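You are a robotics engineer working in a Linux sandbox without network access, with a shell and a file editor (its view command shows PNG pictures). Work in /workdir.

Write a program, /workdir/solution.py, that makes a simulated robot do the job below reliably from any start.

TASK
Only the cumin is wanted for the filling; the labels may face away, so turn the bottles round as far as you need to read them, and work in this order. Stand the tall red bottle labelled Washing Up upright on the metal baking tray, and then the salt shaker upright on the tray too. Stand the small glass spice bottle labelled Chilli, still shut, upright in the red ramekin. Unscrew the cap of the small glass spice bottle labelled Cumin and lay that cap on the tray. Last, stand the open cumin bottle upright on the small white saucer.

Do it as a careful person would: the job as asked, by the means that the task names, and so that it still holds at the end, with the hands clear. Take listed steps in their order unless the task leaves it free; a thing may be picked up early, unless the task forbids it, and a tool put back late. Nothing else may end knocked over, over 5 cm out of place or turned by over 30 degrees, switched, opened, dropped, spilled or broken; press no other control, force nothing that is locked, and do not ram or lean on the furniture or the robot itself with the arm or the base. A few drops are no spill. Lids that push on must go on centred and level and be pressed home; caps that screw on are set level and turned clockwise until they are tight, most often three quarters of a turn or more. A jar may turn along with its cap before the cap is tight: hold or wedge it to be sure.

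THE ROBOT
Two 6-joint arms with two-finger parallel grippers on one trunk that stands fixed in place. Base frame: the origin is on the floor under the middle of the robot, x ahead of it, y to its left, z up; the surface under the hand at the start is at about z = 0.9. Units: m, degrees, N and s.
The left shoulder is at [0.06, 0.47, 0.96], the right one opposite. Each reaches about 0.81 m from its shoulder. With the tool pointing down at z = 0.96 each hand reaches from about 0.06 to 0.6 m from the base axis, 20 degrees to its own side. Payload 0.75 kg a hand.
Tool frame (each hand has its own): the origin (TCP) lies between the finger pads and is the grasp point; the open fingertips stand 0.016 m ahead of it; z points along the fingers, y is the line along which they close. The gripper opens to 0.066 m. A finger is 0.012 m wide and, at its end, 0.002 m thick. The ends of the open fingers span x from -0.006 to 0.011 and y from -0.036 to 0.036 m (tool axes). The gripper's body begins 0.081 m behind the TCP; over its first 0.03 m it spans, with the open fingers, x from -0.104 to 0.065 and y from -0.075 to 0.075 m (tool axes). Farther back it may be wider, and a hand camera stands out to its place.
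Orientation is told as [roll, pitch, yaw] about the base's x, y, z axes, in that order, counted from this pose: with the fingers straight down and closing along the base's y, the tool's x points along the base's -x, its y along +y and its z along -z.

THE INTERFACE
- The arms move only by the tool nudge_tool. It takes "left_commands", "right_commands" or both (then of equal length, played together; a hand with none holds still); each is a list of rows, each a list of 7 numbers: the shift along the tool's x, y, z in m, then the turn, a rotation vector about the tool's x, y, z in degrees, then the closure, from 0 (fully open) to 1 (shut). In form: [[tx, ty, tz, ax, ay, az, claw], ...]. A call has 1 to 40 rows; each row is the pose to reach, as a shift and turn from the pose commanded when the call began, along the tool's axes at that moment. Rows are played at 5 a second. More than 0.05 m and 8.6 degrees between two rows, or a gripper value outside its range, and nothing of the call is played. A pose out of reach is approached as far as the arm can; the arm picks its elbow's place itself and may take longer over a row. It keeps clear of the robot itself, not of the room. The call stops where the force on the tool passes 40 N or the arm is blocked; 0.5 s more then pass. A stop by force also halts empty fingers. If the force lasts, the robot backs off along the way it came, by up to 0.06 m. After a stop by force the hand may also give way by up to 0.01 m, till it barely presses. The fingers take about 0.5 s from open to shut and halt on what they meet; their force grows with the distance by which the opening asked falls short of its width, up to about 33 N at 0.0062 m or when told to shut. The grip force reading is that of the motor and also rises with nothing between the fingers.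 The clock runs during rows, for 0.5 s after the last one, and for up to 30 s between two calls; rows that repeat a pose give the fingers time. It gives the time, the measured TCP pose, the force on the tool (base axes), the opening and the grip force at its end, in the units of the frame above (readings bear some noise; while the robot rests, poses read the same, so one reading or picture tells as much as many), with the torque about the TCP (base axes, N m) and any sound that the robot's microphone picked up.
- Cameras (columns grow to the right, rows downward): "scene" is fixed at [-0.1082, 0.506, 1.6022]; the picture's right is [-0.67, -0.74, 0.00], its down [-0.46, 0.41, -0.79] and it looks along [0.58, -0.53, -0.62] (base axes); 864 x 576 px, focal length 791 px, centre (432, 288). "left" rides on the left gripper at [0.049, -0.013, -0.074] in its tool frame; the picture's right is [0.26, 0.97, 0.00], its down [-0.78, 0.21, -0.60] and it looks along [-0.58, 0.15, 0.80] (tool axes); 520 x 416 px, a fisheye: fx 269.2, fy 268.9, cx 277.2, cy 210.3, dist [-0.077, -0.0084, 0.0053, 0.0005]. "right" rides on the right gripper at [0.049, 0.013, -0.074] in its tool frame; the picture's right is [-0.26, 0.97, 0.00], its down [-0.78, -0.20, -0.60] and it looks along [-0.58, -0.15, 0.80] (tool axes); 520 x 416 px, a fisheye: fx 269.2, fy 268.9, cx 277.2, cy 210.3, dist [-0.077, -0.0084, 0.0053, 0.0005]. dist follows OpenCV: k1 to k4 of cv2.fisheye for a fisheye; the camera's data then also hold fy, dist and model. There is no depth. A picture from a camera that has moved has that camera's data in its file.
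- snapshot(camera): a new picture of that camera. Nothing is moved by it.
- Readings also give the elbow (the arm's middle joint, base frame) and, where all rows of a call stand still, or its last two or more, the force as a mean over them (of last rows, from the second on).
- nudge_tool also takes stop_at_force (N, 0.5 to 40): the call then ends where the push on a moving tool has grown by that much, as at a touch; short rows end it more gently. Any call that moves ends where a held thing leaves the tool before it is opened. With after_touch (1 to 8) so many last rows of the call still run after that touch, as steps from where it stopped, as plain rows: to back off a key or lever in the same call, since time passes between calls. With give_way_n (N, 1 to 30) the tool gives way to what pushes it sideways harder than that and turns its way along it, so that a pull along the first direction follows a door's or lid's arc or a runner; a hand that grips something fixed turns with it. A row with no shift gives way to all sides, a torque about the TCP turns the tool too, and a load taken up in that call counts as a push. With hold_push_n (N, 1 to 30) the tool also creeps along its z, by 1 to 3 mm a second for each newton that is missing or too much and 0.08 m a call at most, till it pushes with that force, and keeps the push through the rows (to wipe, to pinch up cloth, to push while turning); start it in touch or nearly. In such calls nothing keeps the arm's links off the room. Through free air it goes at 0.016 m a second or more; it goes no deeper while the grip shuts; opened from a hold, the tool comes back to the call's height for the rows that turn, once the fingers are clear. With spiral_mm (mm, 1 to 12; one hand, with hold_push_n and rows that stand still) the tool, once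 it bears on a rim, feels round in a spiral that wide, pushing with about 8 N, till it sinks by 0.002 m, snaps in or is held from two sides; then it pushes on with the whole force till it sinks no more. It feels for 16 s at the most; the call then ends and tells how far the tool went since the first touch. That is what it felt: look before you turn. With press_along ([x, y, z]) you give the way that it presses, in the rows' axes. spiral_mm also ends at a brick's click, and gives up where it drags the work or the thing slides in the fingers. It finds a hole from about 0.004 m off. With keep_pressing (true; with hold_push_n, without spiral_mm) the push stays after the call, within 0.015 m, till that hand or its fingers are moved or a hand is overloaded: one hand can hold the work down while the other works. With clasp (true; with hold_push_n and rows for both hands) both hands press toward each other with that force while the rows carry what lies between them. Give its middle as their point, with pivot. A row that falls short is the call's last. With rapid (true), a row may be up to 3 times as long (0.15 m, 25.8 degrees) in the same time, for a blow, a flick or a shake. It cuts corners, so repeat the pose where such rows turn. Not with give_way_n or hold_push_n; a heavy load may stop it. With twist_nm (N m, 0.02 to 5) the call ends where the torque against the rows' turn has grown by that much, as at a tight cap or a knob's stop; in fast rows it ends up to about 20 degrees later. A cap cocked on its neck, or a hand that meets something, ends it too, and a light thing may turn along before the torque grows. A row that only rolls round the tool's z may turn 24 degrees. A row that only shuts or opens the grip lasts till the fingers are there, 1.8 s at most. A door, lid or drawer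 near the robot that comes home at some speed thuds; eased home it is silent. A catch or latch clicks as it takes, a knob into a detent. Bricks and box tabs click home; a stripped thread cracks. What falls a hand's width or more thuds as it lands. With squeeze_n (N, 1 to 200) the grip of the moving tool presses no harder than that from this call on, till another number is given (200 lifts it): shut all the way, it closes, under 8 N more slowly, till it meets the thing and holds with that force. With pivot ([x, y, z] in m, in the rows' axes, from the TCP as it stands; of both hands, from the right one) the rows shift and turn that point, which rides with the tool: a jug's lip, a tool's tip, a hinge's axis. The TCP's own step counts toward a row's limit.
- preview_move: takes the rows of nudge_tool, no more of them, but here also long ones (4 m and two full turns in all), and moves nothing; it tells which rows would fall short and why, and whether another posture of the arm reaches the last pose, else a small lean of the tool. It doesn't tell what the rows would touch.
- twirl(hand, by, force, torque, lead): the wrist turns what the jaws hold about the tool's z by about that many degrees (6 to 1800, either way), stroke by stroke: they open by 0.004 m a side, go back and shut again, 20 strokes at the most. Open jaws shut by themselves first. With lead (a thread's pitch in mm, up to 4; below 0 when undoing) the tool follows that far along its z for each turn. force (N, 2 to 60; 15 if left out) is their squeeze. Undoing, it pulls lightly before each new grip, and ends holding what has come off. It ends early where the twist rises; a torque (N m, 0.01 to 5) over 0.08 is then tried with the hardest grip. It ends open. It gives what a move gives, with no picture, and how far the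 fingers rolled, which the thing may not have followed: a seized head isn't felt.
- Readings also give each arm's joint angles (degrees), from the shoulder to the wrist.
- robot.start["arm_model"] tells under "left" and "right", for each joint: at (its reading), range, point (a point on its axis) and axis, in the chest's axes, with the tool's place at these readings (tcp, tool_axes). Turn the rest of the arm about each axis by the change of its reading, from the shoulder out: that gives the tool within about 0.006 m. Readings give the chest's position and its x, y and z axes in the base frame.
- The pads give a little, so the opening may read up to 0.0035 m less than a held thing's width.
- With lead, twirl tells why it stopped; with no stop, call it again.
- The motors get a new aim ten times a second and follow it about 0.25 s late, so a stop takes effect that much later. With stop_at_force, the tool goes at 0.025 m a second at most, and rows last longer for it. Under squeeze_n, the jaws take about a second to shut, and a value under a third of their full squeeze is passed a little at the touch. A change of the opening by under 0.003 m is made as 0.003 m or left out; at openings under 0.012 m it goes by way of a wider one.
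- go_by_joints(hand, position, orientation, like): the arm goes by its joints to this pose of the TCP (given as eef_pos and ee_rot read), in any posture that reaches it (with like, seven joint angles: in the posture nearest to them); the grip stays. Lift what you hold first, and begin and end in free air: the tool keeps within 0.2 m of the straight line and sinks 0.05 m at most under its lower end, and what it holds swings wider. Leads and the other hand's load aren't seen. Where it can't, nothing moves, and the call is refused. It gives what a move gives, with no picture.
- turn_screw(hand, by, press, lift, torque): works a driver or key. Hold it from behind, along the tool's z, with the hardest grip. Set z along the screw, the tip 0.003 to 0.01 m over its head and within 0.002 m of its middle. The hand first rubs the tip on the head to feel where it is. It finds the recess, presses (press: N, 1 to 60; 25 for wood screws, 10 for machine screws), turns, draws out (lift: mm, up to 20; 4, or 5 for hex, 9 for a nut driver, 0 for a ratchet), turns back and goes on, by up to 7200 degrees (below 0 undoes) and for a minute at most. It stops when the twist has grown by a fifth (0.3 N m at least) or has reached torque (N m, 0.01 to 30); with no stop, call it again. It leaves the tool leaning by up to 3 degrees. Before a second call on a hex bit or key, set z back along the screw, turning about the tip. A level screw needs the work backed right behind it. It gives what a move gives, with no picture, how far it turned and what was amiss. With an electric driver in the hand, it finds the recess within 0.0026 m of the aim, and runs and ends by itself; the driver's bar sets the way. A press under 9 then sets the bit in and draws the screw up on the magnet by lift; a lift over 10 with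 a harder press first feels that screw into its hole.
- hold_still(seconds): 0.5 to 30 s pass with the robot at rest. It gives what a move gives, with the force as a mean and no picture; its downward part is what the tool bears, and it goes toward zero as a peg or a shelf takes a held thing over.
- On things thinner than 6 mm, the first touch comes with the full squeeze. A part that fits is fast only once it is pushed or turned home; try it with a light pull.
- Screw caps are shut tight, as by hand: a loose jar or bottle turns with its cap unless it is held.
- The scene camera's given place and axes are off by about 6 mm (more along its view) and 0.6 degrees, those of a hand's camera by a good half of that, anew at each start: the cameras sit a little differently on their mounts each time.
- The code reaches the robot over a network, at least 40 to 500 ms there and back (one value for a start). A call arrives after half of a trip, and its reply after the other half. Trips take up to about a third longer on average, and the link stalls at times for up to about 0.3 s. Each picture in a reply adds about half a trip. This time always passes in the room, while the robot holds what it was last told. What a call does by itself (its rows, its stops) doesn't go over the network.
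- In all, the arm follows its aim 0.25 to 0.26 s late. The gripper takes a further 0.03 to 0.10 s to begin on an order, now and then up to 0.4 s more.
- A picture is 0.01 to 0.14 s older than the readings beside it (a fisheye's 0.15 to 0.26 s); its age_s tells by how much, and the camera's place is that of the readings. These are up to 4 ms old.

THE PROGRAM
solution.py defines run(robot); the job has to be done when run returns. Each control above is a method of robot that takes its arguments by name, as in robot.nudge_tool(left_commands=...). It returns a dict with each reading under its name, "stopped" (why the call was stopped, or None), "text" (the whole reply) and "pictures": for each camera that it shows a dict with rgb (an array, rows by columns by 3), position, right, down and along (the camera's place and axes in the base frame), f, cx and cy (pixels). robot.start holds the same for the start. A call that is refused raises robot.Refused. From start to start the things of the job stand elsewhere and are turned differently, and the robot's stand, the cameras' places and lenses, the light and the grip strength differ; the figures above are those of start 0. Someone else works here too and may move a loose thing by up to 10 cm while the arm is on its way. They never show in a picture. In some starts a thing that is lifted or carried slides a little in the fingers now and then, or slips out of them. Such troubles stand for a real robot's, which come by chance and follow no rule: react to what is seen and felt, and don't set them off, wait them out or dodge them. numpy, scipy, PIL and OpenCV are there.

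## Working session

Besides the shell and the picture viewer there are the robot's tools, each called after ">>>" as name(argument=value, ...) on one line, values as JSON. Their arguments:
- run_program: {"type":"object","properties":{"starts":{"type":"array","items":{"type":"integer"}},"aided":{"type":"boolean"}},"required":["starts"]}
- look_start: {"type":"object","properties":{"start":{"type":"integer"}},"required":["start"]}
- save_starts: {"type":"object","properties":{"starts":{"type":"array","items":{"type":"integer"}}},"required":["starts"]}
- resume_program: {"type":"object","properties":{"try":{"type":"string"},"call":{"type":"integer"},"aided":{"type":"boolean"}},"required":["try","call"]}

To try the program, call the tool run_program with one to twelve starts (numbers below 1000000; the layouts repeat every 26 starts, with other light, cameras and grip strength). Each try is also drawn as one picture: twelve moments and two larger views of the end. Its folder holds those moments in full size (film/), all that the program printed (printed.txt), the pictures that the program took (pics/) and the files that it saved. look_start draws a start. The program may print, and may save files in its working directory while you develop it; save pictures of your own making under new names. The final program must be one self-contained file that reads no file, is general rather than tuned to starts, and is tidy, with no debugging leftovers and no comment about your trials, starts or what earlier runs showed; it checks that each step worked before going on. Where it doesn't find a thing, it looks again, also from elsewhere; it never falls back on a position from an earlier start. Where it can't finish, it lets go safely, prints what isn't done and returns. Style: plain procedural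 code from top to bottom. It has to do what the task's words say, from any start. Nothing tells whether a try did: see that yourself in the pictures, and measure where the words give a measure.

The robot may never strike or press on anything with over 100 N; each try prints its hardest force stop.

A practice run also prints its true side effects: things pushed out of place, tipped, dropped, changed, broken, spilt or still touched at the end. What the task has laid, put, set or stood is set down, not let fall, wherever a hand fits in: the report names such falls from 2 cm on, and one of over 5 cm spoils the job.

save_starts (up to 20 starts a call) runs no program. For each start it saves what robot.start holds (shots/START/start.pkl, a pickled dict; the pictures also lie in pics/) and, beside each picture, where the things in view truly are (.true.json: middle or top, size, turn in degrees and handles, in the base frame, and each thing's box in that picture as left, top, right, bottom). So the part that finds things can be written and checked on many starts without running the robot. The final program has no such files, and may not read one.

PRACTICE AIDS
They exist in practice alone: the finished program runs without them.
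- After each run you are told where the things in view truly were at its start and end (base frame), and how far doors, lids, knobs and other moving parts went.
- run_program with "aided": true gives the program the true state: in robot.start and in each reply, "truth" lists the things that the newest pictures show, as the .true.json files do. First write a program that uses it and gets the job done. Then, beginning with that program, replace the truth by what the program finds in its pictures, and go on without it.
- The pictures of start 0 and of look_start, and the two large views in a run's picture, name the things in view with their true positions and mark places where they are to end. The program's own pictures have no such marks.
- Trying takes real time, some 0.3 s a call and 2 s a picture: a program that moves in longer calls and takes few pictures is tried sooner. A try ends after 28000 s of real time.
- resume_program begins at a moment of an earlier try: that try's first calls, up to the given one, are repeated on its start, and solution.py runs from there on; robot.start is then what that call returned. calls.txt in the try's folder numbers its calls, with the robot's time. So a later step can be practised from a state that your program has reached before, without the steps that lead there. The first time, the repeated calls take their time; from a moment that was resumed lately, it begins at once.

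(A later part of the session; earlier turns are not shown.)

```bash
cd /workdir && ls && wc -l src/* && cat build.sh && cat src/a_kin.py src/b_world.py
```

```text
__pycache__
build.sh
dev
mkres.py
pics
runs
shots
solution.py
src
src_v1
src_v2
src_v3
start0
tmp
   78 src/a_kin.py
  203 src/b_world.py
  296 src/c_see.py
  159 src/d_move.py
  208 src/e_plan.py
  309 src/f_job.py
   77 src/x_motion0.py
   22 src/z_debug.py
 1352 total
#!/bin/bash
cd /workdir; cat src/a_kin.py src/b_world.py src/c_see.py src/d_move.py src/e_plan.py src/f_job.py $1 src/z_debug.py > solution.py; python -m py_compile solution.py
import cv2
import numpy as np
from scipy.spatial import cKDTree
from scipy.spatial.transform import Rotation as Rot

HANDS = ('left', 'right')
TOP = 0.9
UP = np.array([0.0, 0.0, 1.0])
DEG = np.pi / 180
UPPER, FORE, HAND, CRANK = 0.3059, 0.300, 0.1997, np.arctan2(0.06, 0.3)
SHOULDER = dict(left=np.array([0.06, 0.47, 0.96]), right=np.array([0.06, -0.47, 0.96]))
MIRROR = dict(left=np.array([-1, 1, 1, -1, 1, -1]), right=np.ones(6))
JOINT_RANGE = np.array([[-170, -100, 8, -168, -100, -168], [170, 66, 172, 168, 121, 168]]) * DEG
FLANGE = np.array([[0, 0, 1.0], [0, 1, 0], [-1, 0, 0]])
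DOWNWARD = np.diag([-1.0, 1.0, -1.0])


def rx(a):
    c, s = np.cos(a), np.sin(a)
    return np.array([[1, 0, 0], [0, c, -s], [0, s, c]])


def ry(a):
    c, s = np.cos(a), np.sin(a)
    return np.array([[c, 0, s], [0, 1, 0], [-s, 0, c]])


def rz(a):
    c, s = np.cos(a), np.sin(a)
    return np.array([[c, -s, 0], [s, c, 0], [0, 0, 1]])


def turn_by(vector):
    return cv2.Rodrigues(np.asarray(vector, float))[0]


def turn_of(R):
    return Rot.from_matrix(R).as_rotvec()


def chain(hand, q):
    """Tool place and axes, joint places and joint axes of the ideal arm."""
    base = rz(q[0])
    elbow = SHOULDER[hand] + base @ ry(q[1] + CRANK)[:, 2] * UPPER
    fore = base @ ry(q[1] + q[2] - np.pi / 2)
    wrist = elbow + fore[:, 0] * FORE
    rolled = fore @ rx(q[3])
    R = rolled @ ry(q[4]) @ rx(q[5]) @ FLANGE
    places = np.array([SHOULDER[hand], SHOULDER[hand], elbow, wrist, wrist, wrist])
    axes = np.array([UP, base[:, 1], base[:, 1], fore[:, 0], rolled[:, 1], R[:, 2]])
    return wrist + R[:, 2] * HAND, R, places, axes


def ideal_joints(hand, p, R, near_roll):
    """Joint angles of the ideal arm for a tool pose, with the forearm's roll next to near_roll."""
    w = p - R[:, 2] * HAND - SHOULDER[hand]
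    d = np.linalg.norm(w)
    if not 0.12 < d < UPPER + FORE - 0.003:
        return None
    swing = np.arctan2(w[1], w[0])
    lean = np.arctan2(np.hypot(w[0], w[1]), w[2]) - np.arccos((UPPER**2 + d * d - FORE**2) / (2 * UPPER * d))
    bend = np.pi - np.arccos((UPPER**2 + FORE**2 - d * d) / (2 * UPPER * FORE)) + CRANK
    M = (rz(swing) @ ry(lean - CRANK + bend - np.pi / 2)).T @ R @ FLANGE.T
    roll = np.arctan2(M[1, 0], -M[2, 0])
    roll += np.pi * np.round((near_roll - roll) / np.pi)
    M = rx(roll).T @ M
    return np.array([swing, lean - CRANK, bend, roll, np.arctan2(-M[2, 0], M[0, 0]), np.arctan2(-M[1, 2], M[1, 1])])


def gravity_torques(hand, q, load):
    p, R, places, axes = chain(hand, q)
    masses = [(0.8, 0.35 * places[1] + 0.65 * places[2], 2), (0.75, (places[2] + places[3]) / 2, 3),
              (0.75, places[3] + 0.095 * R[:, 2] - 0.02 * R[:, 0], 6), (load, p, 6)]
    torque = np.zeros(6)
    for mass, at, joints in masses:
        arm = at - places
        torque[:joints] += 9.81 * mass * (arm[:, 0] * axes[:, 1] - arm[:, 1] * axes[:, 0])[:joints]
    return torque


# ---------------------------------------------------------------- the things and what is known of them

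def rings(*profile):
    """Point cloud of level rings, each given as (height, radius) or (height, half length, half width)."""
    a = np.linspace(0, 2 * np.pi, 40, endpoint=False)
    return np.concatenate([np.c_[ring[1] * np.cos(a), ring[-1] * np.sin(a), np.full(40, ring[0])] for ring in profile])


def rounded_sheet(half_x, half_y, corner, *heights):
    a = (np.arange(40) + 0.5) * np.pi / 20
    x = np.sign(np.cos(a)) * (half_x - corner) + corner * np.cos(a)
    y = np.sign(np.sin(a)) * (half_y - corner) + corner * np.sin(a)
    return np.concatenate([np.c_[x, y, np.full(40, z)] for z in heights])


JAR = rings((0, 0.0215), (0.103, 0.0215))
TRAY = rounded_sheet(0.135, 0.195, 0.025, 0.015, 0.0175)
SAUCER = rings((0.018, 0.0742), (0.0195, 0.0742))
CAP = rings((0, 0.019), (0.018, 0.019))
CUMIN = rings((0.004, 0.021), (0.07, 0.02))
SHAKER = rings((0, 0.0195), (0.077, 0.016), (0.087, 0.008))
# parts:  convex pieces that stand out in one colour, with the heights between which their outline shows
# served: the parts to go by instead while the thing stands on something bright
# body:   all of the thing;  solid: (radius, height) of cylinders that hold it;  rivals: things of a like colour
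# 'cumin' is the shut bottle; once it is opened, 'cap' and 'jar' take its place.
KINDS = dict(
    cumin=dict(parts=[('yellow', CAP + [0, 0, 0.085], 0, 1)], body=JAR, solid=[(0.022, 0.104)], rivals=[]),
    cap=dict(parts=[('yellow', CAP, -1, 1)], body=CAP, solid=[(0.02, 0.019)], rivals=[]),
    jar=dict(parts=[('lit', CUMIN, 0, 0.05), ('warm', CUMIN, 0.055, 1)],
             served=[('cream', CUMIN, 0, 0.05), ('warm', CUMIN, 0.055, 1)],
             body=rings((0, 0.0215), (0.1, 0.0215)), solid=[(0.022, 0.101)], rivals=['cap', 'chilli']),
    saucer=dict(parts=[('white', SAUCER, 0, 1)], body=SAUCER, solid=[(0.075, 0.02)], rivals=[], floor=0.007),
    bottle=dict(parts=[('red', rings((0.1, 0.041, 0.026), (0.125, 0.0385, 0.025), (0.145, 0.032, 0.021),
                                     (0.185, 0.012, 0.011)), 0.102, 0.183),
                       ('pale', rings((0.1926, 0.015), (0.207, 0.015)), 0, 0.193)],
                body=rings((0, 0.04, 0.026), (0.13, 0.04, 0.026), (0.225, 0.011)),
                solid=[(0.042, 0.15), (0.03, 0.175), (0.018, 0.226)], rivals=[], yaws=np.arange(0, 180, 30) * DEG),
    ramekin=dict(parts=[('red', rings((0.002, 0.0425), (0.04, 0.043)), 0, 0.034), ('white', rings((0.045, 0.043)), 0, 1)],
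                 body=rings((0, 0.043), (0.046, 0.045)), solid=[(0.045, 0.046)], rivals=['bottle', 'chilli'], floor=0.008),
    chilli=dict(parts=[('red', rings((0.055, 0.0185), (0.102, 0.019), (0.103, 0.018)), 0.057, 1)],
                body=JAR, solid=[(0.022, 0.104)], rivals=['bottle', 'ramekin']),
    tray=dict(parts=[('white', TRAY, 0, 1)], body=TRAY, solid=[], rivals=['bottle', 'chilli', 'cumin', 'salt', 'ramekin'],
              yaws=np.arange(-32, 33, 4) * DEG, floor=0.004),
    salt=dict(parts=[('white', rings((0.0036, 0.0175), (0.06, 0.0145)), 0, 0.058),
                     ('white', rings((0.077, 0.0156), (0.0865, 0.009)), 0, 1)],
              served=[('dim', SHAKER, 0.002, 0.072)], body=rings((0, 0.021), (0.088, 0.017)), solid=[(0.021, 0.089)],
              rivals=['bottle', 'chilli', 'cumin', 'jar', 'saucer', 'ramekin']),
)
MASSES = dict(bottle=0.7, cap=0.0)
SUPPORTS = ('tray', 'saucer', 'ramekin')
WORK_AREA = np.array([[0.25, -0.33], [0.86, 0.56]])

# One Kalman filter holds, for each arm, the errors of its joints (6), of its base's place (3) and tilt (2) and of
# its camera's place (3) and turn (3), and for each thing its x, y and yaw.
ARM_SLOTS = {hand: np.arange(17) + 17 * i for i, hand in enumerate(HANDS)}
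THING_SLOTS = {name: np.arange(3) + 34 + 3 * i for i, name in enumerate(KINDS)}
ARM_SPREAD = np.r_[np.array([1.2, 0.6, 0.6, 3, 1.5, 3.5]) * DEG, [0.005] * 3, [0.3 * DEG] * 2, [0.005] * 3, [0.4 * DEG] * 3]
ARM_DRIFT = np.r_[np.array([0.05, 0.08, 0.08, 0.15, 0.15, 0.1]) * DEG, [0.0004] * 3, np.zeros(8)]

belief, things, arms, now = {}, {}, {}, {}


def read_joints(hand):
    return np.array(now[hand + '_joint angles'])[[0, 1, 3, 4, 5, 6]] * DEG * MIRROR[hand]


def read_pose(hand):
    R = Rot.from_euler('xyz', now[hand + '_ee_rot'], degrees=True).as_matrix() @ DOWNWARD
    return np.array(now[hand + '_eef_pos']), R


def begin(start):
    now.update(start)
    belief['x'] = np.zeros(34 + 3 * len(KINDS))
    belief['P'] = np.diag(np.r_[ARM_SPREAD, ARM_SPREAD, np.ones(3 * len(KINDS))] ** 2)
    for name in KINDS:
        things[name] = dict(exists=name not in ('cap', 'jar'), known=False, floor=TOP, seen_from=[], fell=False)
    for hand in HANDS:
        p, R = read_pose(hand)
        picture = start['pictures'][hand]
        axes = Rot.from_matrix(np.c_[picture['right'], picture['down'], picture['along']]).as_matrix()
        arms[hand] = dict(mount=(R.T @ (picture['position'] - p), R.T @ axes), gain=np.ones(3),
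                          looked=read_joints(hand), aim=(p, R), order=read_joints(hand), play=np.zeros(6),
                          bias=np.zeros(6), claw=0.0, in_step=False, holds=None)


def other(hand):
    return HANDS[1 - HANDS.index(hand)]


def true_pose(hand, q, x=None):
    error = (belief['x'] if x is None else x)[ARM_SLOTS[hand]]
    p, R = chain(hand, q + error[:6])[:2]
    tilt = rx(error[9]) @ ry(error[10])
    return SHOULDER[hand] + error[6:9] + tilt @ (p - SHOULDER[hand]), tilt @ R


def camera_mount(hand, x):
    p, R = arms[hand]['mount']
    error = x[ARM_SLOTS[hand]]
    return p + error[11:14], R @ turn_by(error[14:])


def camera_pose(hand, q, x):
    p, R = true_pose(hand, q, x)
    offset, axes = camera_mount(hand, x)
    return p + R @ offset, R @ axes


def pose_of(name):
    return belief['x'][THING_SLOTS[name]]


def foot_of(name):
    return np.r_[pose_of(name)[:2], things[name]['floor']]


def placed(name, cloud, pose):
    return cloud @ rz(pose[2]).T + [pose[0], pose[1], things[name]['floor']]


def inside(support, xy):
    """How far a place lies inside the rim of the tray, the ramekin or the saucer."""
    pose = pose_of(support)
    offset = (xy - pose[:2]) @ rz(pose[2])[:2, :2]
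    if support == 'tray':
        return ([0.135, 0.195] - abs(offset)).min(-1)
    return KINDS[support]['solid'][0][0] - np.linalg.norm(offset, axis=-1)


def floor_at(xy):
    return TOP + max(KINDS[name]['floor'] * (things[name]['known'] and inside(name, xy) > 0.01) for name in SUPPORTS)


def is_held(name):
    return any(arm['holds'] and arm['holds']['name'] == name for arm in arms.values())


def on_counter():
    return [name for name in KINDS if things[name]['known'] and not is_held(name)]


def is_sure(name):
    """Whether a thing was seen in its place from two sides."""
    eyes = np.reshape(things[name]['seen_from'], (-1, 3))
    return len(eyes) > 1 and np.ptp(eyes, axis=0).max() > 0.06


def assume(name, pose, spread):
    """Forget where a thing was and take it to be about at this pose."""
    slots = THING_SLOTS[name]
    belief['x'][slots] = pose
    belief['P'][slots, :] = belief['P'][:, slots] = 0
    belief['P'][slots, slots] = [spread**2, spread**2, 0.3]
    things[name].update(exists=True, known=True, seen_from=[], floor=TOP if name in SUPPORTS else floor_at(pose[:2]))


def filtered(misfit, slots, noise):
    """The belief after a measurement that says misfit(x) = 0, and how surprising that is."""
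    prior, P = belief['x'], belief['P']
    x = prior.copy()
    for _ in range(3):
        r = misfit(x)
        J = np.zeros((len(r), len(x)))
        for k in slots:
            J[:, k] = (misfit(x + 1e-5 * (np.arange(len(x)) == k)) - r) / 1e-5
        weight = np.linalg.inv(J @ P @ J.T + noise)
        pull = J.T @ weight @ (J @ (x - prior) - r)
        x = prior + P @ pull
    P_new = P - P @ J.T @ weight @ J @ P
    return dict(x=x, P=(P_new + P_new.T) / 2), pull @ P @ pull


def prism(corners, inner, outer):
    """Points on the edges and sides of a piece of the gripper: a polygon in x, z that spans y from inner to outer."""
    corners = np.c_[corners, np.broadcast_to(inner, len(corners)), np.broadcast_to(outer, len(corners))]
    rim = np.concatenate([np.linspace(a, b, int(np.linalg.norm(b - a) / 0.014) + 1, endpoint=False)
                          for a, b in zip(corners, np.roll(corners, -1, 0))])
    return np.array([[x, y, z] for x, z, a, b in rim for y in np.linspace(a, b, int((b - a) / 0.02) + 2)])


def on_finger(points, width, side):
    return (points + [0, width / 2, 0]) * [1, side, 1]


FINGER = prism([(-0.003, 0.016), (0.01, 0.016), (0.018, -0.032), (0.028, -0.055), (0.018, -0.08), (-0.025, -0.08),
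                (-0.031, -0.055)], [0, 0, 0.005, 0.006, 0.006, 0.006, 0.006], [0.003, 0.003, 0.023, 0.03, 0.03, 0.03, 0.03])
GRIPPER = np.concatenate([
    on_finger(FINGER, 0.066, 1), on_finger(FINGER, 0.066, -1),
    prism([(0.02, -0.08), (0.02, -0.103), (-0.026, -0.103), (-0.026, -0.08)], -0.077, 0.077),
    prism([(0.044, -0.087), (0.057, -0.078), (0.066, -0.09), (0.053, -0.1)], -0.024, 0.024),
    prism([(-0.06, -0.118), (-0.104, -0.097), (-0.114, -0.119), (-0.073, -0.139)], -0.021, 0.021),
    prism([(0.02, -0.11), (0.03, -0.23), (-0.037, -0.23), (-0.035, -0.11)], -0.03, 0.03)])
FOREARM = rings(*[(z, 0.04) for z in np.linspace(0, FORE, 13)])[::4]


def arm_cloud(hand, q):
    """Points all over the gripper and the forearm."""
    p, R = true_pose(hand, q)
    _, _, places, axes = chain(hand, q)
    return np.r_[p + GRIPPER @ R.T, places[2] + FOREARM @ np.array([np.cross(axes[2], axes[3]), axes[2], axes[3]])]
```

```bash
cd /workdir && cat src/c_see.py
```

```text
# ---------------------------------------------------------------- seeing

# Tool axes; y counts outward from half the opening.
FINGER_BLADE = np.array([[0.01, 0, 0.016], [-0.003, 0, 0.016], [0.01, 0.003, 0.016], [0.018, 0.023, -0.032],
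                         [0.018, 0.005, -0.032], [-0.028, 0.006, -0.052], [-0.028, 0.028, -0.052]])
FINGER_ROOT = np.array([[x, y, z] for x, z in ((0.018, -0.032), (0.028, -0.048), (0.026, -0.06), (-0.03, -0.06))
                        for y in (0.005, 0.03)])
FINGER_EDGES = np.array([[[0.0085, 0.0028, 0.013], [0.017, 0.0219, -0.03]],
                         [[-0.0221, 0.0056, -0.04], [-0.0031, 0.0005, 0.013]],
                         [[0.001, 0.0001, 0.016], [0.008, 0.0001, 0.016]]])
COLOUR_LEVELS = dict(red=(20, 55), pale=(-55, -20), yellow=(40, 80), white=(45, 85), warm=(30, 80),
                     cream=(5, 35), lit=(60, 120), dim=(25, 55))


def unit(v):
    return v / (np.linalg.norm(v, axis=-1, keepdims=True) + 1e-12)


def pixels(lens, camera, points):
    X = (points - camera[0]) @ camera[1]
    r = np.hypot(X[..., 0], X[..., 1]) + 1e-9
    a = np.minimum(np.arctan2(r, X[..., 2]), 1.45)
    k, s = lens['dist'], a * a
    scale = a * (1 + s * (k[0] + s * (k[1] + s * (k[2] + s * k[3])))) / r
    return np.stack([lens['cx'] + lens['f'] * X[..., 0] * scale, lens['cy'] + lens['fy'] * X[..., 1] * scale], -1)


def sample(image, uv):
    uv = uv.astype(np.float32)
    return cv2.remap(image, uv[..., 0], uv[..., 1], cv2.INTER_LINEAR, borderValue=np.nan)


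def outline(cloud, eye, count):
    """Evenly spaced points on the silhouette of a convex cloud, and the outward direction at each."""
    rays = unit(cloud - eye)
    along = unit(rays.mean(0))
    across = unit(np.cross(along, [0.3, 0.5, 0.1]))
    flat = rays @ np.c_[across, np.cross(along, across)] / np.maximum(rays @ along, 1e-3)[:, None]
    loop = cv2.convexHull(flat.astype(np.float32), returnPoints=False)[:, 0]
    length = np.cumsum(np.linalg.norm(rays[loop] - rays[np.roll(loop, 1)], axis=1))
    at = (np.arange(count) + np.array([[0.5], [0.3], [0.7]])) * length[-1] / count
    points, before, after = np.stack([np.interp(at, length, c, period=length[-1]) for c in cloud[loop].T], -1)
    return points, unit(np.cross(after - before, points - eye))


def covered(view, camera, cloud, margin=2):
    """The pixels that a convex cloud covers."""
    mask = np.zeros(view['rgb'].shape[:2], np.uint8)
    corners = np.int32(np.round(pixels(view['lens'], camera, outline(cloud, camera[0], 80)[0])))
    cv2.fillPoly(mask, [corners], 1)
    cv2.polylines(mask, [corners], True, 1, 2 * margin)
    return mask > 0


def take_view(robot, hand):
    now.update(robot.hold_still(seconds=0.5))
    picture = robot.snapshot(camera=hand)['pictures'][hand]
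    rgb = cv2.GaussianBlur(np.float32(picture['rgb'] * arms[hand]['gain']), (0, 0), 0.7)
    red, green, blue = cv2.split(rgb)
    smooth = cv2.medianBlur(np.uint8(np.minimum(green, 255)), 7)
    span = int(np.clip(12 / (picture['position'][2] - TOP), 29, 91)) | 1
    around = np.float32(cv2.morphologyEx(smooth, cv2.MORPH_CLOSE, cv2.getStructuringElement(cv2.MORPH_ELLIPSE, (span, span))))
    view = dict(hand=hand, q=read_joints(hand), lens=picture, rgb=rgb, width=now[hand + '_width'],
                red=red - green - np.maximum(green - blue, 0),
                yellow=np.minimum(red, green) - blue - np.maximum(red - green - 25, 0),
                white=2 * rgb.min(2) - rgb.max(2),
                warm=np.minimum(750 * np.minimum(red - blue, 2.5 * (green - blue)) / (red + 40), 150),
                lit=2 * red - blue, dim=np.minimum(500 * (around - smooth) / (around + 10), 150))
    view.update(pale=-view['red'], cream=view['warm'])
    rows, columns = np.indices(red.shape)
    view['blind'] = np.hypot(columns - picture['cx'], rows - picture['cy']) > 266
    for side in (-1, 1):
        for piece in (FINGER_BLADE, FINGER_ROOT):
            view['blind'] |= covered(view, camera_mount(hand, belief['x']), on_finger(piece, view['width'], side))
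    return view


def edges_near(image, uv, normals, reach, least):
    """Along each normal, the place within reach where the image falls most steeply, and whether it does."""
    steps = np.arange(-reach - 2, reach + 2.01, 0.5)
    values = sample(image, uv[:, None] + normals[:, None] * steps[:, None])
    fall = np.nan_to_num(values[:, :-6] - values[:, 6:], nan=-1e3)
    steps = steps[3:-3]
    k = 1 + np.argmax((fall * np.exp(-0.5 * (steps / (reach + 1)) ** 2))[:, 1:-1], 1)
    a, b, c = (fall[np.arange(len(k)), k + i] for i in (-1, 0, 1))
    offset = steps[k] + 0.5 * np.clip(0.5 * (a - c) / np.minimum(a - 2 * b + c, -1e-6), -1, 1)
    return uv + normals * offset[:, None], (b > least) & (b >= np.maximum(a, c)) & (np.minimum(a, c) > 0)


def calibrate_camera(robot, hand):
    """With the bare wall behind the fingers: find the camera's colour cast and its place on the gripper."""
    view = take_view(robot, hand)
    wall = np.median(view['rgb'][40:130, 180:400].reshape(-1, 3), 0)
    arms[hand]['gain'] = arms[hand]['gain'] * 190 / wall
    dark = cv2.GaussianBlur(-np.clip(view['rgb'][..., 0] / wall[0], 0.35, 0.7), (0, 0), 0.7)
    line = np.concatenate([np.linspace(a, b, count) for (a, b), count in zip(FINGER_EDGES, (14, 14, 4))])
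    ahead = line + 0.01 * np.repeat(FINGER_EDGES[:, 1] - FINGER_EDGES[:, 0], (14, 14, 4), 0)
    points, ahead = (np.concatenate([on_finger(p, view['width'], s) for s in (-1, 1)]) for p in (line, ahead))
    sides, after = np.repeat([[-1], [1]], len(line), 0), belief
    for reach in (40, 25, 12, 5, 3):
        uv, onward = (pixels(view['lens'], camera_mount(hand, after['x']), p) for p in (points, ahead))
        normals = unit(onward - uv)[:, ::-1] * [1, -1] * sides
        found, ok = edges_near(dark, uv, normals, reach, 0.06)

        def misfit(x):
            return ((pixels(view['lens'], camera_mount(hand, x), points) - found) * normals).sum(1)[ok]

        after = filtered(misfit, ARM_SLOTS[hand][11:], np.diag(1.5 + misfit(after['x']) ** 2 / 4))[0]
    if (abs(misfit(after['x'])) < 1.5).sum() < 0.6 * len(points):
        return False
    belief.update(after)
    return True


def part_outlines(name, pose, eye, count):
    kind = KINDS[name]
    for colour, cloud, low, high in kind['served' if 'served' in kind and floor_at(pose[:2]) > TOP else 'parts']:
        points, outward = outline(placed(name, cloud, pose), eye, 2 * count if name == 'tray' else count)
        shows = abs(points[:, 2] - things[name]['floor'] - (low + high) / 2) < (high - low) / 2
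        if shows.any():
            yield colour, points[shows], outward[shows]


def contrast(name, view, camera, shades, pose, shifts):
    """How well the thing's outlines show if it stands at the pose plus each shift, and how much of them is in view."""
    steps = [np.full((len(shifts), 1), np.nan)]
    for colour, points, outward in part_outlines(name, pose, camera[0], 24):
        outward *= np.maximum(0.003, 0.011 * np.linalg.norm(points - camera[0], axis=1))[:, None]
        inner, outer = (sample(shades[colour], pixels(view['lens'], camera, points + s * outward + shifts[:, None]))
                        for s in (-1, 1))
        steps.append(inner - outer)
    steps = np.concatenate(steps, 1)
    visible = np.isfinite(steps).mean(1)
    return np.nansum(steps, 1) / steps.shape[1] / np.maximum(visible, 0.6), visible


def best_pose(name, view, camera, shades, centres, half):
    side = np.linspace(-half, half, 7 if name == 'tray' else 13)
    shifts = np.array([[x, y, 0] for x in side for y in side])
    best = (-2, 0, None)
    for pose in centres:
        score, visible = contrast(name, view, camera, shades, pose, shifts)
        for support in SUPPORTS:
            if 'served' in KINDS[name] and things[support]['known']:
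                score[inside(support, pose[:2] + shifts[:, :2]) * np.sign(inside(support, pose[:2]) - 0.01) < 0.012] = -1
        k = score.argmax()
        if score[k] > best[0]:
            best = (score[k], visible[k], pose + shifts[k])
    return best


def traced(name, view, camera, images, pose, count):
    """Edge pixels of a thing seen near a pose: its own points, where they show, and the outline's normals there."""
    fit, stiffness = np.zeros(4), np.array([2e4, 2e4, 2e4, 20 if 'yaws' in KINDS[name] else 1e9])
    foot = np.array([pose[0], pose[1], things[name]['floor']])
    per_mm = 0.27 / np.linalg.norm(placed(name, KINDS[name]['parts'][0][1], pose).mean(0) - camera[0])
    for reach in np.array([7, 5, 3, 2]) * max(1, per_mm / 1.7):
        edges, axes = [np.zeros((0, 7))], rz(pose[2] + fit[3])
        for colour, points, outward in part_outlines(name, pose + [0, 0, fit[3]], camera[0] - fit[:3], count):
            uv = pixels(view['lens'], camera, points + fit[:3])
            normals = unit(pixels(view['lens'], camera, points + fit[:3] + 1e-3 * outward) - uv)
            found, ok = edges_near(images[colour], uv, normals, reach, 18)
            edges.append(np.c_[(points - foot) @ axes, found, normals][ok])
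        own, found, normals = np.split(np.concatenate(edges), [3, 5], 1)
        for _ in range(3):
            r, *moved = (((pixels(view['lens'], camera, own @ rz(pose[2] + f[3]).T + foot + f[:3]) - found) * normals).sum(1)
                         for f in fit + 1e-4 * np.eye(5, 4, -1))
            J = (np.array(moved) - r).T / 1e-4
            weighted = J.T / (1 + (3 * r / reach) ** 2)
            fit -= np.linalg.solve(weighted @ J + np.diag(stiffness), weighted @ r + stiffness * fit)
    ok = abs(r) < 1.5 + 0.6 * per_mm
    return own[ok], found[ok], normals[ok]


def mask_of(name, view):
    camera = camera_pose(view['hand'], view['q'], belief['x'])
    return covered(view, camera, placed(name, KINDS[name]['body'], pose_of(name)))


def measured(name, view, camera, images, pose, visible):
    """The misfit and noise that the edges of a thing near a pose give, or None if too few of them show."""
    own, found, normals = traced(name, view, camera, images, pose, int(44 / max(visible, 0.35)))
    if len(own) < 14:
        return None
    per_mm = 0.27 / np.linalg.norm(placed(name, own, pose).mean(0) - camera[0])
    noise = (0.6 + 0.05 * per_mm**2) * np.eye(len(own)) + (0.15 + 0.1 * per_mm**2) * (normals @ normals.T + 2)

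    def misfit(x):
        points = placed(name, own, x[THING_SLOTS[name]])
        return ((pixels(view['lens'], camera_pose(view['hand'], view['q'], x), points) - found) * normals).sum(1)

    return misfit, np.r_[ARM_SLOTS[view['hand']], THING_SLOTS[name][:3 if 'yaws' in KINDS[name] else 2]], noise


def least_score(name, pose):
    """The grey shaker on the grey tray has to match better than other things to be believed."""
    return 0.75 if name == 'salt' and floor_at(pose[:2]) > TOP else 0.55


def locate(name, view, search):
    """Look for one thing in a picture, first where it was and then everywhere, and take it into the belief.

    True if it is seen, False if it is missing, None if its place does not show.
    """
    thing, kind = things[name], KINDS[name]
    camera = camera_pose(view['hand'], view['q'], belief['x'])
    blind = view['blind'].copy()
    for rival, mask in view['masks'].items():
        nearer = thing['known'] and KINDS[rival]['body'][:, 2].max() > 0.05 and (
            np.linalg.norm((foot_of(rival) - camera[0])[:2]) < np.linalg.norm((foot_of(name) - camera[0])[:2]))
        if rival != name and (nearer or rival in kind['rivals']):
            blind |= mask
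    images = {part[0]: np.where(blind, np.float32('nan'), view[part[0]]) for part in kind['parts'] + kind.get('served', [])}
    shades = {c: np.clip((images[c] - COLOUR_LEVELS[c][0]) / float(np.ptp(COLOUR_LEVELS[c])), 0, 1) for c in images}
    if thing['known']:
        score, visible, pose = best_pose(name, view, camera, shades, [pose_of(name)], 0.012)
        DBG(name, view, score, visible, score, pose)
        least = max(0.35, least_score(name, pose) * min(1, visible / 0.85))
        measurement = score > least and measured(name, view, camera, images, pose, visible)
        if measurement:
            after, surprise = filtered(*measurement)
            DBG2(name, view, surprise, len(measurement[2]))
            if surprise > 25 and score > 0.7 and visible > 0.7:
                belief['P'][THING_SLOTS[name], THING_SLOTS[name]] += [0.006**2, 0.006**2, 0.01]
                after, surprise = filtered(*measurement)
                DBG2(name, view, surprise, len(measurement[2]))
            if surprise < 25:
                belief.update(after)
                return True
        if contrast(name, view, camera, shades, pose_of(name), np.zeros((1, 3)))[1][0] < 0.45:
            return None
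    if not search:
        return False
    inset = np.array([0.15, 0.2]) if name == 'tray' else np.zeros(2)
    xs, ys = (np.arange(a + 0.025, b, 0.05) for a, b in zip(WORK_AREA[0] + inset, WORK_AREA[1] - inset / 2))
    centres = [np.array([x, y, yaw]) for x in xs for y in ys for yaw in kind.get('yaws', [0])]
    score, visible, pose = best_pose(name, view, camera, shades, centres, 0.024)
    DBG5(name, score, visible, pose)
    least = max(least_score(name, pose), 0.8 if thing['seen_from'] else 0.62)
    measurement = score > least and visible > 0.6 and measured(name, view, camera, images, pose, visible)
    if measurement:
        if not thing['known'] or filtered(*measurement)[1] > 25:
            assume(name, pose, 0.1)
        belief.update(filtered(*measurement)[0])
    return bool(measurement)


def hidden_by_arms(view):
    """The pixels that the other arm and whatever the hands hold cover."""
    camera = camera_pose(view['hand'], view['q'], belief['x'])
    mask = np.zeros(view['blind'].shape, np.uint8)
    points = arm_cloud(other(view['hand']), read_joints(other(view['hand'])))
    for (u, v), distance in zip(pixels(view['lens'], camera, points), np.linalg.norm(points - camera[0], axis=1)):
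        cv2.circle(mask, (int(u), int(v)), int(4 / distance), 1, -1)
    for hand in HANDS:
        if arms[hand]['holds']:
            p, R = true_pose(hand, read_joints(hand))
            mask |= covered(view, camera, p + arms[hand]['holds']['body'] @ R.T, 5)
    return mask > 0


def look(robot, hand, search=()):
    """Take a picture and tell what locate() makes of each thing; those in search are also sought elsewhere."""
    view = take_view(robot, hand)
    view['blind'] |= hidden_by_arms(view)
    slots = ARM_SLOTS[hand]
    belief['P'][slots, slots] += ARM_DRIFT**2 * min(1, 0.1 + np.linalg.norm(view['q'] - arms[hand]['looked']) / 0.5)
    arms[hand]['looked'] = view['q']
    view['masks'] = {name: mask_of(name, view) for name in on_counter()}
    seen = {}
    for name, thing in things.items():
        seen[name] = locate(name, view, name in search) if thing['exists'] and not is_held(name) else None
        if seen[name]:
            thing['seen_from'].append(camera_pose(hand, view['q'], belief['x'])[0])
            view['masks'][name] = mask_of(name, view)
    DBG3(view, [name for name in seen if seen[name]])
    return seen


def held_face(robot, hand):
    """The near side of the held thing from its top down, a pixel to the millimetre, as the hand's camera sees it."""
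    view = take_view(robot, hand)
    DBG3(view, None)
    return np.nan_to_num(sample(view['rgb'], pixels(view['lens'], camera_mount(hand, belief['x']), arms[hand]['holds']['face'])))


def slide_of(robot, hand):
    """How far the held thing has slid down in the fingers since it was gripped."""
    held = arms[hand]['holds']
    if held['name'] == 'cap':
        return 0
    match = cv2.matchTemplate(held_face(robot, hand), held['picture'][:-45], cv2.TM_CCOEFF_NORMED)
    DBG4('slide', match.argmax(), round(float(match.max()), 2), round(float(match[0, 0]), 2), now[hand + '_width'])
    return match.argmax() / 1000
```

```bash
cd /workdir && cat src/d_move.py src/e_plan.py
```

```text
# ---------------------------------------------------------------- moving
# A stance is [x, y, z, pitch, swing, roll]: the true place of the TCP, how far the fingers dip below level, how far
# they point aside from straight away from the shoulder, and their roll.

def arm_frame(hand):
    error = belief['x'][ARM_SLOTS[hand]]
    return error[:6], SHOULDER[hand] + error[6:9], rx(error[9]) @ ry(error[10])


def stance_axes(hand, stance):
    _, shoulder, tilt = arm_frame(hand)
    out = (stance[:3] - shoulder) @ tilt
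    return tilt @ rz(np.arctan2(out[1], out[0]) + stance[4] * DEG) @ ry(stance[3] * DEG) @ rx(stance[5] * DEG) @ FLANGE


def joints_for(hand, stance, near=None):
    """The joint readings at a stance, or None if it is out of reach. A nearly straight wrist is not whipped round."""
    offsets, shoulder, tilt = arm_frame(hand)
    p, R = SHOULDER[hand] + (stance[:3] - shoulder) @ tilt, tilt.T @ stance_axes(hand, stance)
    q = ideal_joints(hand, p, R, 0 if near is None else near[3])
    if q is None:
        return None
    q -= offsets
    if near is not None and abs(q[4]) < 10 * DEG:
        excess = q[3] - np.clip(q[3], near[3] - 8 * DEG, near[3] + 8 * DEG)
        q += [0, 0, 0, -excess, 0, excess]
    return q if (q > JOINT_RANGE[0]).all() and (q < JOINT_RANGE[1]).all() else None


def stance_of(hand):
    """The stance that the hand is in."""
    p, R = true_pose(hand, read_joints(hand))
    level = stance_axes(hand, np.r_[p, 0, 0, 0]) @ FLANGE.T
    M = level.T @ R @ FLANGE.T
    pitch = np.arctan2(-M[2, 0], M[0, 0] if M[2, 0] < -0.996 else np.hypot(M[0, 0], M[1, 0]))
    swing = 0 if M[2, 0] < -0.996 else np.arctan2(M[1, 0], M[0, 0])
    M = (rz(swing) @ ry(pitch)).T @ M
    return np.r_[p, np.array([pitch, swing, np.arctan2(M[2, 1], M[1, 1])]) / DEG]


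def raised(stance, by):
    return stance + [0, 0, by, 0, 0, 0]


def straight(hand, stances, near):
    """Joint path along straight lines through the stances, or None if the arm cannot follow them."""
    path = []
    for a, b in zip(stances, stances[1:]):
        for stance in np.linspace(a, b, int(max(np.linalg.norm((b - a)[:3]) / 0.015, abs(b - a)[3:].max() / 6)) + 2):
            near = joints_for(hand, stance, near)
            if near is None or (path and abs(near - path[-1]).max() > 30 * DEG):
                return None
            path.append(near)
    return path


def trailing(hand, q, play):
    """How far the soft joints come to rest from their order, by gravity and by friction against their last way."""
    held = arms[hand]['holds']
    torque = gravity_torques(hand, q, MASSES.get(held['name'], 0.1) if held else 0)
    sag = np.array([0.03, 0.26, -0.09, 0, 0, 0]) + np.array([0, 0.184, 0.09, 1.2, 0.4, 0]) * torque
    friction = np.array([0.1, 0.43, 0.42, 0.1, 0.24, 0.2]) + np.array([0, 0.1, 0, 0, 0, 0]) * abs(torque)
    return (sag - friction * play) * DEG


def send(robot, hand, poses, claws):
    """Play rows through these ordered poses. False if the call was cut short."""
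    arm = arms[hand]
    p0, R0 = arm['aim']
    rows = [[*((p - p0) @ R0), *(turn_of(R0.T @ R) / DEG), float(claw)] for (p, R), claw in zip(poses, claws)]
    try:
        reply = robot.nudge_tool(**{hand + '_commands': rows})
    except robot.Refused:
        DBG4('REFUSED', traceback.format_exc().split('\n')[-2])
        arm.update(order=read_joints(hand), play=np.zeros(6), in_step=False)
        return False
    now.update(reply)
    arm.update(aim=poses[-1], claw=claws[-1])
    cut = bool(reply['stopped']) or 'short' in reply['text']
    if cut:
        DBG4('CUT', hand, reply['stopped'], [l for l in reply['text'].split('\n') if 'short' in l or 'sound' in l])
        arm.update(aim=read_pose(hand), order=read_joints(hand), play=np.zeros(6), in_step=False)
    return not cut


def follow(robot, hand, path, pace=0.03):
    """Ease along a joint path, ordering each joint ahead by what it will trail. Pace is in metres a row."""
    arm = arms[hand]
    path = np.array([read_joints(hand), *path])
    poses = [chain(hand, q)[:2] for q in path]
    along = np.cumsum([0] + [max(np.linalg.norm(a[0] - b[0]), 0.3 * np.linalg.norm(turn_of(a[1].T @ b[1])),
                                 0.18 * abs(u - v).max(), 1e-6) for a, b, u, v in zip(poses, poses[1:], path, path[1:])])
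    last = path[0]
    slack = last - trailing(hand, last, arm['play']) - arm['order']
    calls = int(along[-1] / pace / 28) + 1
    for call in range(calls):
        count = int(along[-1] / calls / pace) + (7 if along[-1] > 0.012 else 4)
        speed = np.minimum(1, np.minimum((np.arange(count) + 1) / 3, ((count - np.arange(count)) / 6) ** 1.6))
        marks = (call + np.cumsum(speed) / speed.sum()) * along[-1] / calls
        orders = []
        for q in np.stack([np.interp(marks, along, joint) for joint in path.T], 1):
            play = np.clip(arm['play'] + np.clip((q - last) / (0.1 * DEG), -0.7, 0.7), -1, 1)
            slack = arm['bias'] + (slack - arm['bias']) * np.exp(-abs(q - last) / (3 * DEG) - abs(play - arm['play']))
            arm.update(play=play, order=q - trailing(hand, q, play) - slack)
            orders.append(chain(hand, arm['order'])[:2])
            last = q
        if not send(robot, hand, orders + orders[-1:] * 2, [arm['claw']] * (count + 2)):
            return False
    unexplained = read_joints(hand) - trailing(hand, last, arm['play']) - arm['order'] - arm['bias']
    arm['bias'] = arm['bias'] + 0.3 * np.clip(unexplained, -DEG, DEG) * (abs(last - path[0]) > 0.5 * DEG)
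    return True


def tcp(hand):
    return true_pose(hand, read_joints(hand))[0]


def step_to(robot, hand, stance):
    """One short move; joints that are already right are left alone."""
    q = read_joints(hand)
    goal = joints_for(hand, stance, q)
    return goal is not None and follow(robot, hand, [np.where(abs(goal - q) < 0.09 * DEG, q, goal)], 0.012)


def settle(robot, hand, stance, level=0.002, height=0.003):
    for _ in range(8):
        off = tcp(hand) - stance[:3]
        if np.linalg.norm(off[:2]) < level and abs(off[2]) < height:
            break
        if not step_to(robot, hand, stance):
            return False
    DBG4('settled', hand, _, np.round((tcp(hand) - stance[:3]) * 1e3, 1))
    return np.linalg.norm(tcp(hand) - stance[:3]) < 0.007


def move_straight(robot, hand, stances, pace=0.012):
    path = straight(hand, stances, read_joints(hand))
    return path is not None and follow(robot, hand, path[1:], pace)


def set_claw(robot, hand, claw):
    start = 1 - now[hand + '_width'] / 0.066 if claw < arms[hand]['claw'] else arms[hand]['claw']
    claws = np.clip(np.r_[np.linspace(start, claw, 8)[1:], [claw] * 4], 0, 1)
    return send(robot, hand, [arms[hand]['aim']] * len(claws), claws)


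def get_in_step(robot, hand):
    """In free air, have the robot order a known pose, since rows count from the pose last ordered."""
    q = read_joints(hand)
    p, R = chain(hand, q)[:2]
    orientation = Rot.from_matrix(R @ DOWNWARD).as_euler('xyz', degrees=True)
    try:
        now.update(robot.go_by_joints(hand=hand, position=list(p), orientation=list(orientation), like=now[hand + '_joint angles']))
    except robot.Refused:
        DBG4('REFUSED', traceback.format_exc().split('\n')[-2])
        return
    arms[hand].update(aim=(p, R), order=q, play=np.zeros(6), bias=np.zeros(6), in_step=True)


# ---------------------------------------------------------------- planning

WORK_SPOT = np.array([0.39, 0.12])
TRAY_SPOTS = dict(bottle=(0.03, 0.02), salt=(-0.07, -0.08), cap=(-0.08, 0.13))
# (pitch, height on the thing, how unwelcome)
BODY_GRIPS = [(30, 0.062, 0), (40, 0.062, 0.2), (22, 0.062, 0.7), (50, 0.065, 1), (65, 0.07, 2)]
CAP_GRIPS = [(35, 0.094, 6), (80, 0.085, 6)]
GRIPS = dict(bottle=[(30, 0.2, 0), (20, 0.2, 0.3), (10, 0.2, 1), (45, 0.202, 3)],
             salt=[(45, 0.055, 0), (35, 0.055, 0.3), (55, 0.06, 0.5), (25, 0.06, 1.5), (70, 0.068, 2)],
             chilli=[(pitch, 0.071, cost) for pitch, _, cost in BODY_GRIPS] + CAP_GRIPS, cumin=BODY_GRIPS + CAP_GRIPS,
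             jar=BODY_GRIPS, cap=[(90, 0.02, 0), (80, 0.021, 0.5), (70, 0.022, 1.5), (60, 0.023, 3)])
STROKE = 40   # degrees that the wrist rolls to either side on the cap
AJAR = 0.24   # closure that just frees the cap
LIFT = 0.035  # height at which things are carried


def clearance(points, ignore=()):
    """The least distance of the points from the things on the counter."""
    least = 1.0
    for name in on_counter():
        if name not in ignore:
            above = points[..., 2] - things[name]['floor']
            if name == 'tray':
                depth = inside(name, points[..., :2])
                gaps = [(np.maximum(-depth, depth - 0.02), above - 0.018), (-depth, above - 0.004)]
            else:
                apart = np.linalg.norm(points[..., :2] - pose_of(name)[:2], axis=-1)
                gaps = [(apart - radius, above - height) for radius, height in KINDS[name]['solid']]
            least = min([least] + [np.maximum(*gap).min() for gap in gaps])
    return least


def hand_clearance(hand, q, ignore=()):
    """The room round an arm. The fingertips may come near the surface when they are after the cap."""
    points = arm_cloud(hand, q)
    if 'cap' in ignore:
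        points[:, 2] = np.maximum(points[:, 2], true_pose(hand, q)[0][2])
    return min(clearance(points, ignore), points[:, 2].min() - TOP)


def sweep(corners):
    return np.concatenate([np.linspace(a, b, int(abs(b - a).max() / (3 * DEG)) + 2)[1:] for a, b in zip(corners, corners[1:])])


def spare_room(hand, path):
    """How much more room the empty hand has along a path than it should; it needs less near the two ends."""
    other_arm = cKDTree(arm_cloud(other(hand), read_joints(other(hand))))
    room = np.array([min(hand_clearance(hand, q), other_arm.query(arm_cloud(hand, q), distance_upper_bound=0.06)[0].min())
                     for q in path])
    places = np.array([true_pose(hand, q)[0] for q in path])
    from_ends = np.minimum(*(np.linalg.norm(places - end, axis=1) for end in places[[0, -1]]))
    return (room - np.minimum(0.035, min(room[[0, -1]].min() - 0.004, 0.008) + 0.25 * from_ends)).min()


def travel(robot, hand, stance):
    """Take the empty hand to a stance by the shortest of a few ways that keeps clear of the things."""
    start, goal = read_joints(hand), joints_for(hand, stance)
    if goal is None:
        return False
    ways = [[start, goal]]
    for reach, height, pitch in ((0.5, 1.17, 45), (0.4, 1.2, 50), (0.55, 1.25, 30), (0.35, 1.28, 45), (0.25, 1.25, 60)):
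        vias = [joints_for(hand, np.r_[SHOULDER[hand][:2] + reach * np.array([np.cos(q[0]), np.sin(q[0])]), height, pitch, 0, 0])
                for q in (start, goal)]
        if vias[0] is not None and vias[1] is not None:
            ways += [[start, vias[0], goal], [start, vias[1], goal], [start, *vias, goal]]
    best = (-np.inf, None)
    for way in sorted(ways, key=lambda way: np.linalg.norm(np.diff(way, axis=0), axis=1).sum()):
        path = np.r_[[start], sweep(way)]
        best = max(best, (spare_room(hand, path), path), key=lambda pair: pair[0])
        if best[0] >= 0:
            break
    DBG4('travel', hand, np.round(stance, 3).tolist(), round(best[0], 3))
    return follow(robot, hand, best[1][1:])


def hover_height(hand, stance, name):
    """How far above a stance the whole gripper is over the top of the thing."""
    lowest = (GRIPPER @ stance_axes(hand, stance).T)[:, 2].min() + stance[2]
    return things[name]['floor'] + max(0.05, KINDS[name]['solid'][-1][1] + 0.014) - lowest


def stance_cost(hand, stance, rise, ignore):
    """How unwelcome a stance and the way up from it are, by tight room and a stretched arm."""
    low, high = joints_for(hand, stance), joints_for(hand, raised(stance, rise))
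    if low is None or high is None or abs(high - low)[3] > 60 * DEG:
        return np.inf
    room, bend = hand_clearance(hand, low, ignore), min(low[2], high[2]) / DEG
    if room < 0.007 or bend < 41:
        return np.inf
    return (max(0, 0.022 - room) / 0.006) ** 2 + (max(0, 58 - bend) / 12) ** 2 + (stance[4] / 25) ** 2


def opening_stances(xy):
    """The right hand's stance low on the cumin bottle, and the left hand's on its cap, halfway through a stroke."""
    outward, to_right = xy - SHOULDER['left'][:2], SHOULDER['right'][:2] - xy
    roll = np.arctan2(outward[1], outward[0]) - np.arctan2(to_right[1], to_right[0])
    return np.r_[xy, TOP + 0.056, 12.5, 0, 0], np.r_[xy, TOP + 0.1065, 90, 0, roll / DEG]


def rolled(stance, by):
    return stance + [0, 0, 0, 0, 0, by]


def opens_at(xy):
    """Whether both hands have room and reach to open the cumin bottle at this place."""
    hold, top = opening_stances(xy)
    return floor_at(xy) == TOP and 7 > stance_cost('right', hold, 0.11, ['cumin']) + max(
        stance_cost('left', rolled(top, by), 0.05, ['cumin']) for by in (-STROKE, 0, STROKE))


def landing_spots(name, goal):
    """Where the foot of a thing may go on a goal, each with how unwelcome it is, the best first."""
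    radius = KINDS[name]['solid'][0][0]
    if goal == 'counter':
        spots = np.array([[x, y] for x in np.arange(0.37, 0.54, 0.02) for y in np.arange(-0.1, 0.32, 0.02)])
        costs = (np.linalg.norm(spots - WORK_SPOT, axis=1) / 0.06) ** 2
        if name == 'cumin':
            costs += [0 if opens_at(spot) else 20 for spot in spots]
    elif goal == 'tray':
        spots = np.array([[x, y] for x in np.arange(-0.09, 0.1, 0.02) for y in np.arange(-0.16, 0.17, 0.02)])
        costs = (np.linalg.norm(spots - TRAY_SPOTS[name], axis=1) / 0.05) ** 2
        spots = pose_of(goal)[:2] + spots @ rz(pose_of(goal)[2])[:2, :2].T
        costs[inside(goal, spots) < radius + 0.02] = np.inf
    else:
        return [(0, np.r_[pose_of(goal)[:2], TOP + KINDS[goal]['floor']])]
    found = []
    for k in np.argsort(costs)[:np.isfinite(costs).sum()]:
        foot = np.r_[spots[k], floor_at(spots[k])]
        room = clearance(foot[None], (name, goal)) - radius if foot[2] == TOP or goal == 'tray' else 0
        if room > 0.015:
            found.append((costs[k] + (max(0, 0.06 - room) / 0.02) ** 2, foot))
    return sorted(found, key=lambda pair: pair[0])


def set_down_stances(hand, name, spots, pitch, height):
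    """The stances that set a thing, held at this pitch and height, on one of the spots, the best first."""
    found = []
    for cost, foot in spots:
        if found and cost > min(pair[0] for pair in found) + 1:
            break
        for dip, over, extra in GRIPS['cap'] if name == 'cap' else [(pitch, height, 0)]:
            for swing in (0, -20, 20):
                stance = np.r_[foot + over * UP, dip, swing, 0]
                total = cost + extra + stance_cost(hand, stance, 0.07, [name])
                if np.isfinite(total):
                    found.append((total, stance))
    return sorted(found, key=lambda pair: pair[0])


def best_grasp(name, goal):
    """The hand and stance that take a thing best for setting it on its goal."""
    best, spots = (np.inf, None, None), landing_spots(name, goal)
    for hand in HANDS:
        for pitch, height, cost in GRIPS[name]:
            options = []
            for swing in (0, -20, 20, -40, 40):
                stance = np.r_[foot_of(name) + height * UP, pitch, swing, 0]
                options.append((cost + stance_cost(hand, stance, hover_height(hand, stance, name), [name]), stance))
            cost, stance = min(options, key=lambda pair: pair[0])
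            if cost < best[0]:
                ends = set_down_stances(hand, name, spots, pitch, height)
                if ends and cost + ends[0][0] < best[0]:
                    best = (cost + ends[0][0], hand, stance)
    return best


def ground(xy, radius):
    """The height that a thing of this radius has to pass at these places, with a ramp up to each rim."""
    return TOP + np.max([KINDS[name]['body'][:, 2].max() * np.clip((inside(name, xy) + radius + 0.035) / 0.025, 0, 1)
                         for name in SUPPORTS if things[name]['known']] + [0 * xy[:, 0]], 0)


def spare_room_loaded(hand, path):
    """How much more room a loaded hand has along a path than it should; a degree of stretch counts as a millimetre."""
    loads = [p - LIFT * UP + arms[hand]['holds']['body'] @ R.T for p, R in (true_pose(hand, q) for q in path)]
    room = [min(hand_clearance(hand, q), clearance(load, SUPPORTS) + 0.005) for q, load in zip(path, loads)]
    bend = [q[2] / DEG / 1000 for q in path]
    return 0.002 + min(min(room) - min(0.015, room[0], room[-1]), min(bend) - min(0.05, bend[0], bend[-1]))


def carry_way(hand, end):
    """Stances that carry the held thing to above a stance: low, over rims and round other things."""
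    held, start = arms[hand]['holds'], stance_of(hand)
    aside = np.r_[unit(np.cross(end[:3] - start[:3], UP)), 0, 0, 0]
    best = (-np.inf, None)
    for extra in (0, 0.03, 0.06, 0.1, 0.14):
        for share, detour in [(0.5, 0)] + [(s, d * side) for d in (0.04, 0.08, 0.12) for s in (0.5, 0.2, 0.8) for side in (1, -1)]:
            corner = start + share * (end - start) + detour * aside
            way = np.r_[np.linspace(start, corner, 10), np.linspace(corner, end, 10)[1:]]
            way[:, 2] = ground(way[:, :2], KINDS[held['name']]['solid'][0][0]) + LIFT + extra + held['height']
            path = straight(hand, [start, *way], read_joints(hand))
            if path is not None and (detour == 0 or way[:, 0].min() > 0.32):
                best = max(best, (spare_room_loaded(hand, path[::-2]), [start, *way]), key=lambda pair: pair[0])
            if best[0] >= 0:
                return best[1]
    return best[1] if best[0] > -0.008 else None


def best_way(hand, pitch, goal):
    """The way to the best stance for setting the held thing on its goal, and that stance."""
    name, height = arms[hand]['holds']['name'], arms[hand]['holds']['height']
    for _, end in set_down_stances(hand, name, landing_spots(name, goal), pitch, height)[:6]:
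        way = carry_way(hand, end)
        if way:
            return way, end
    return None, None
```

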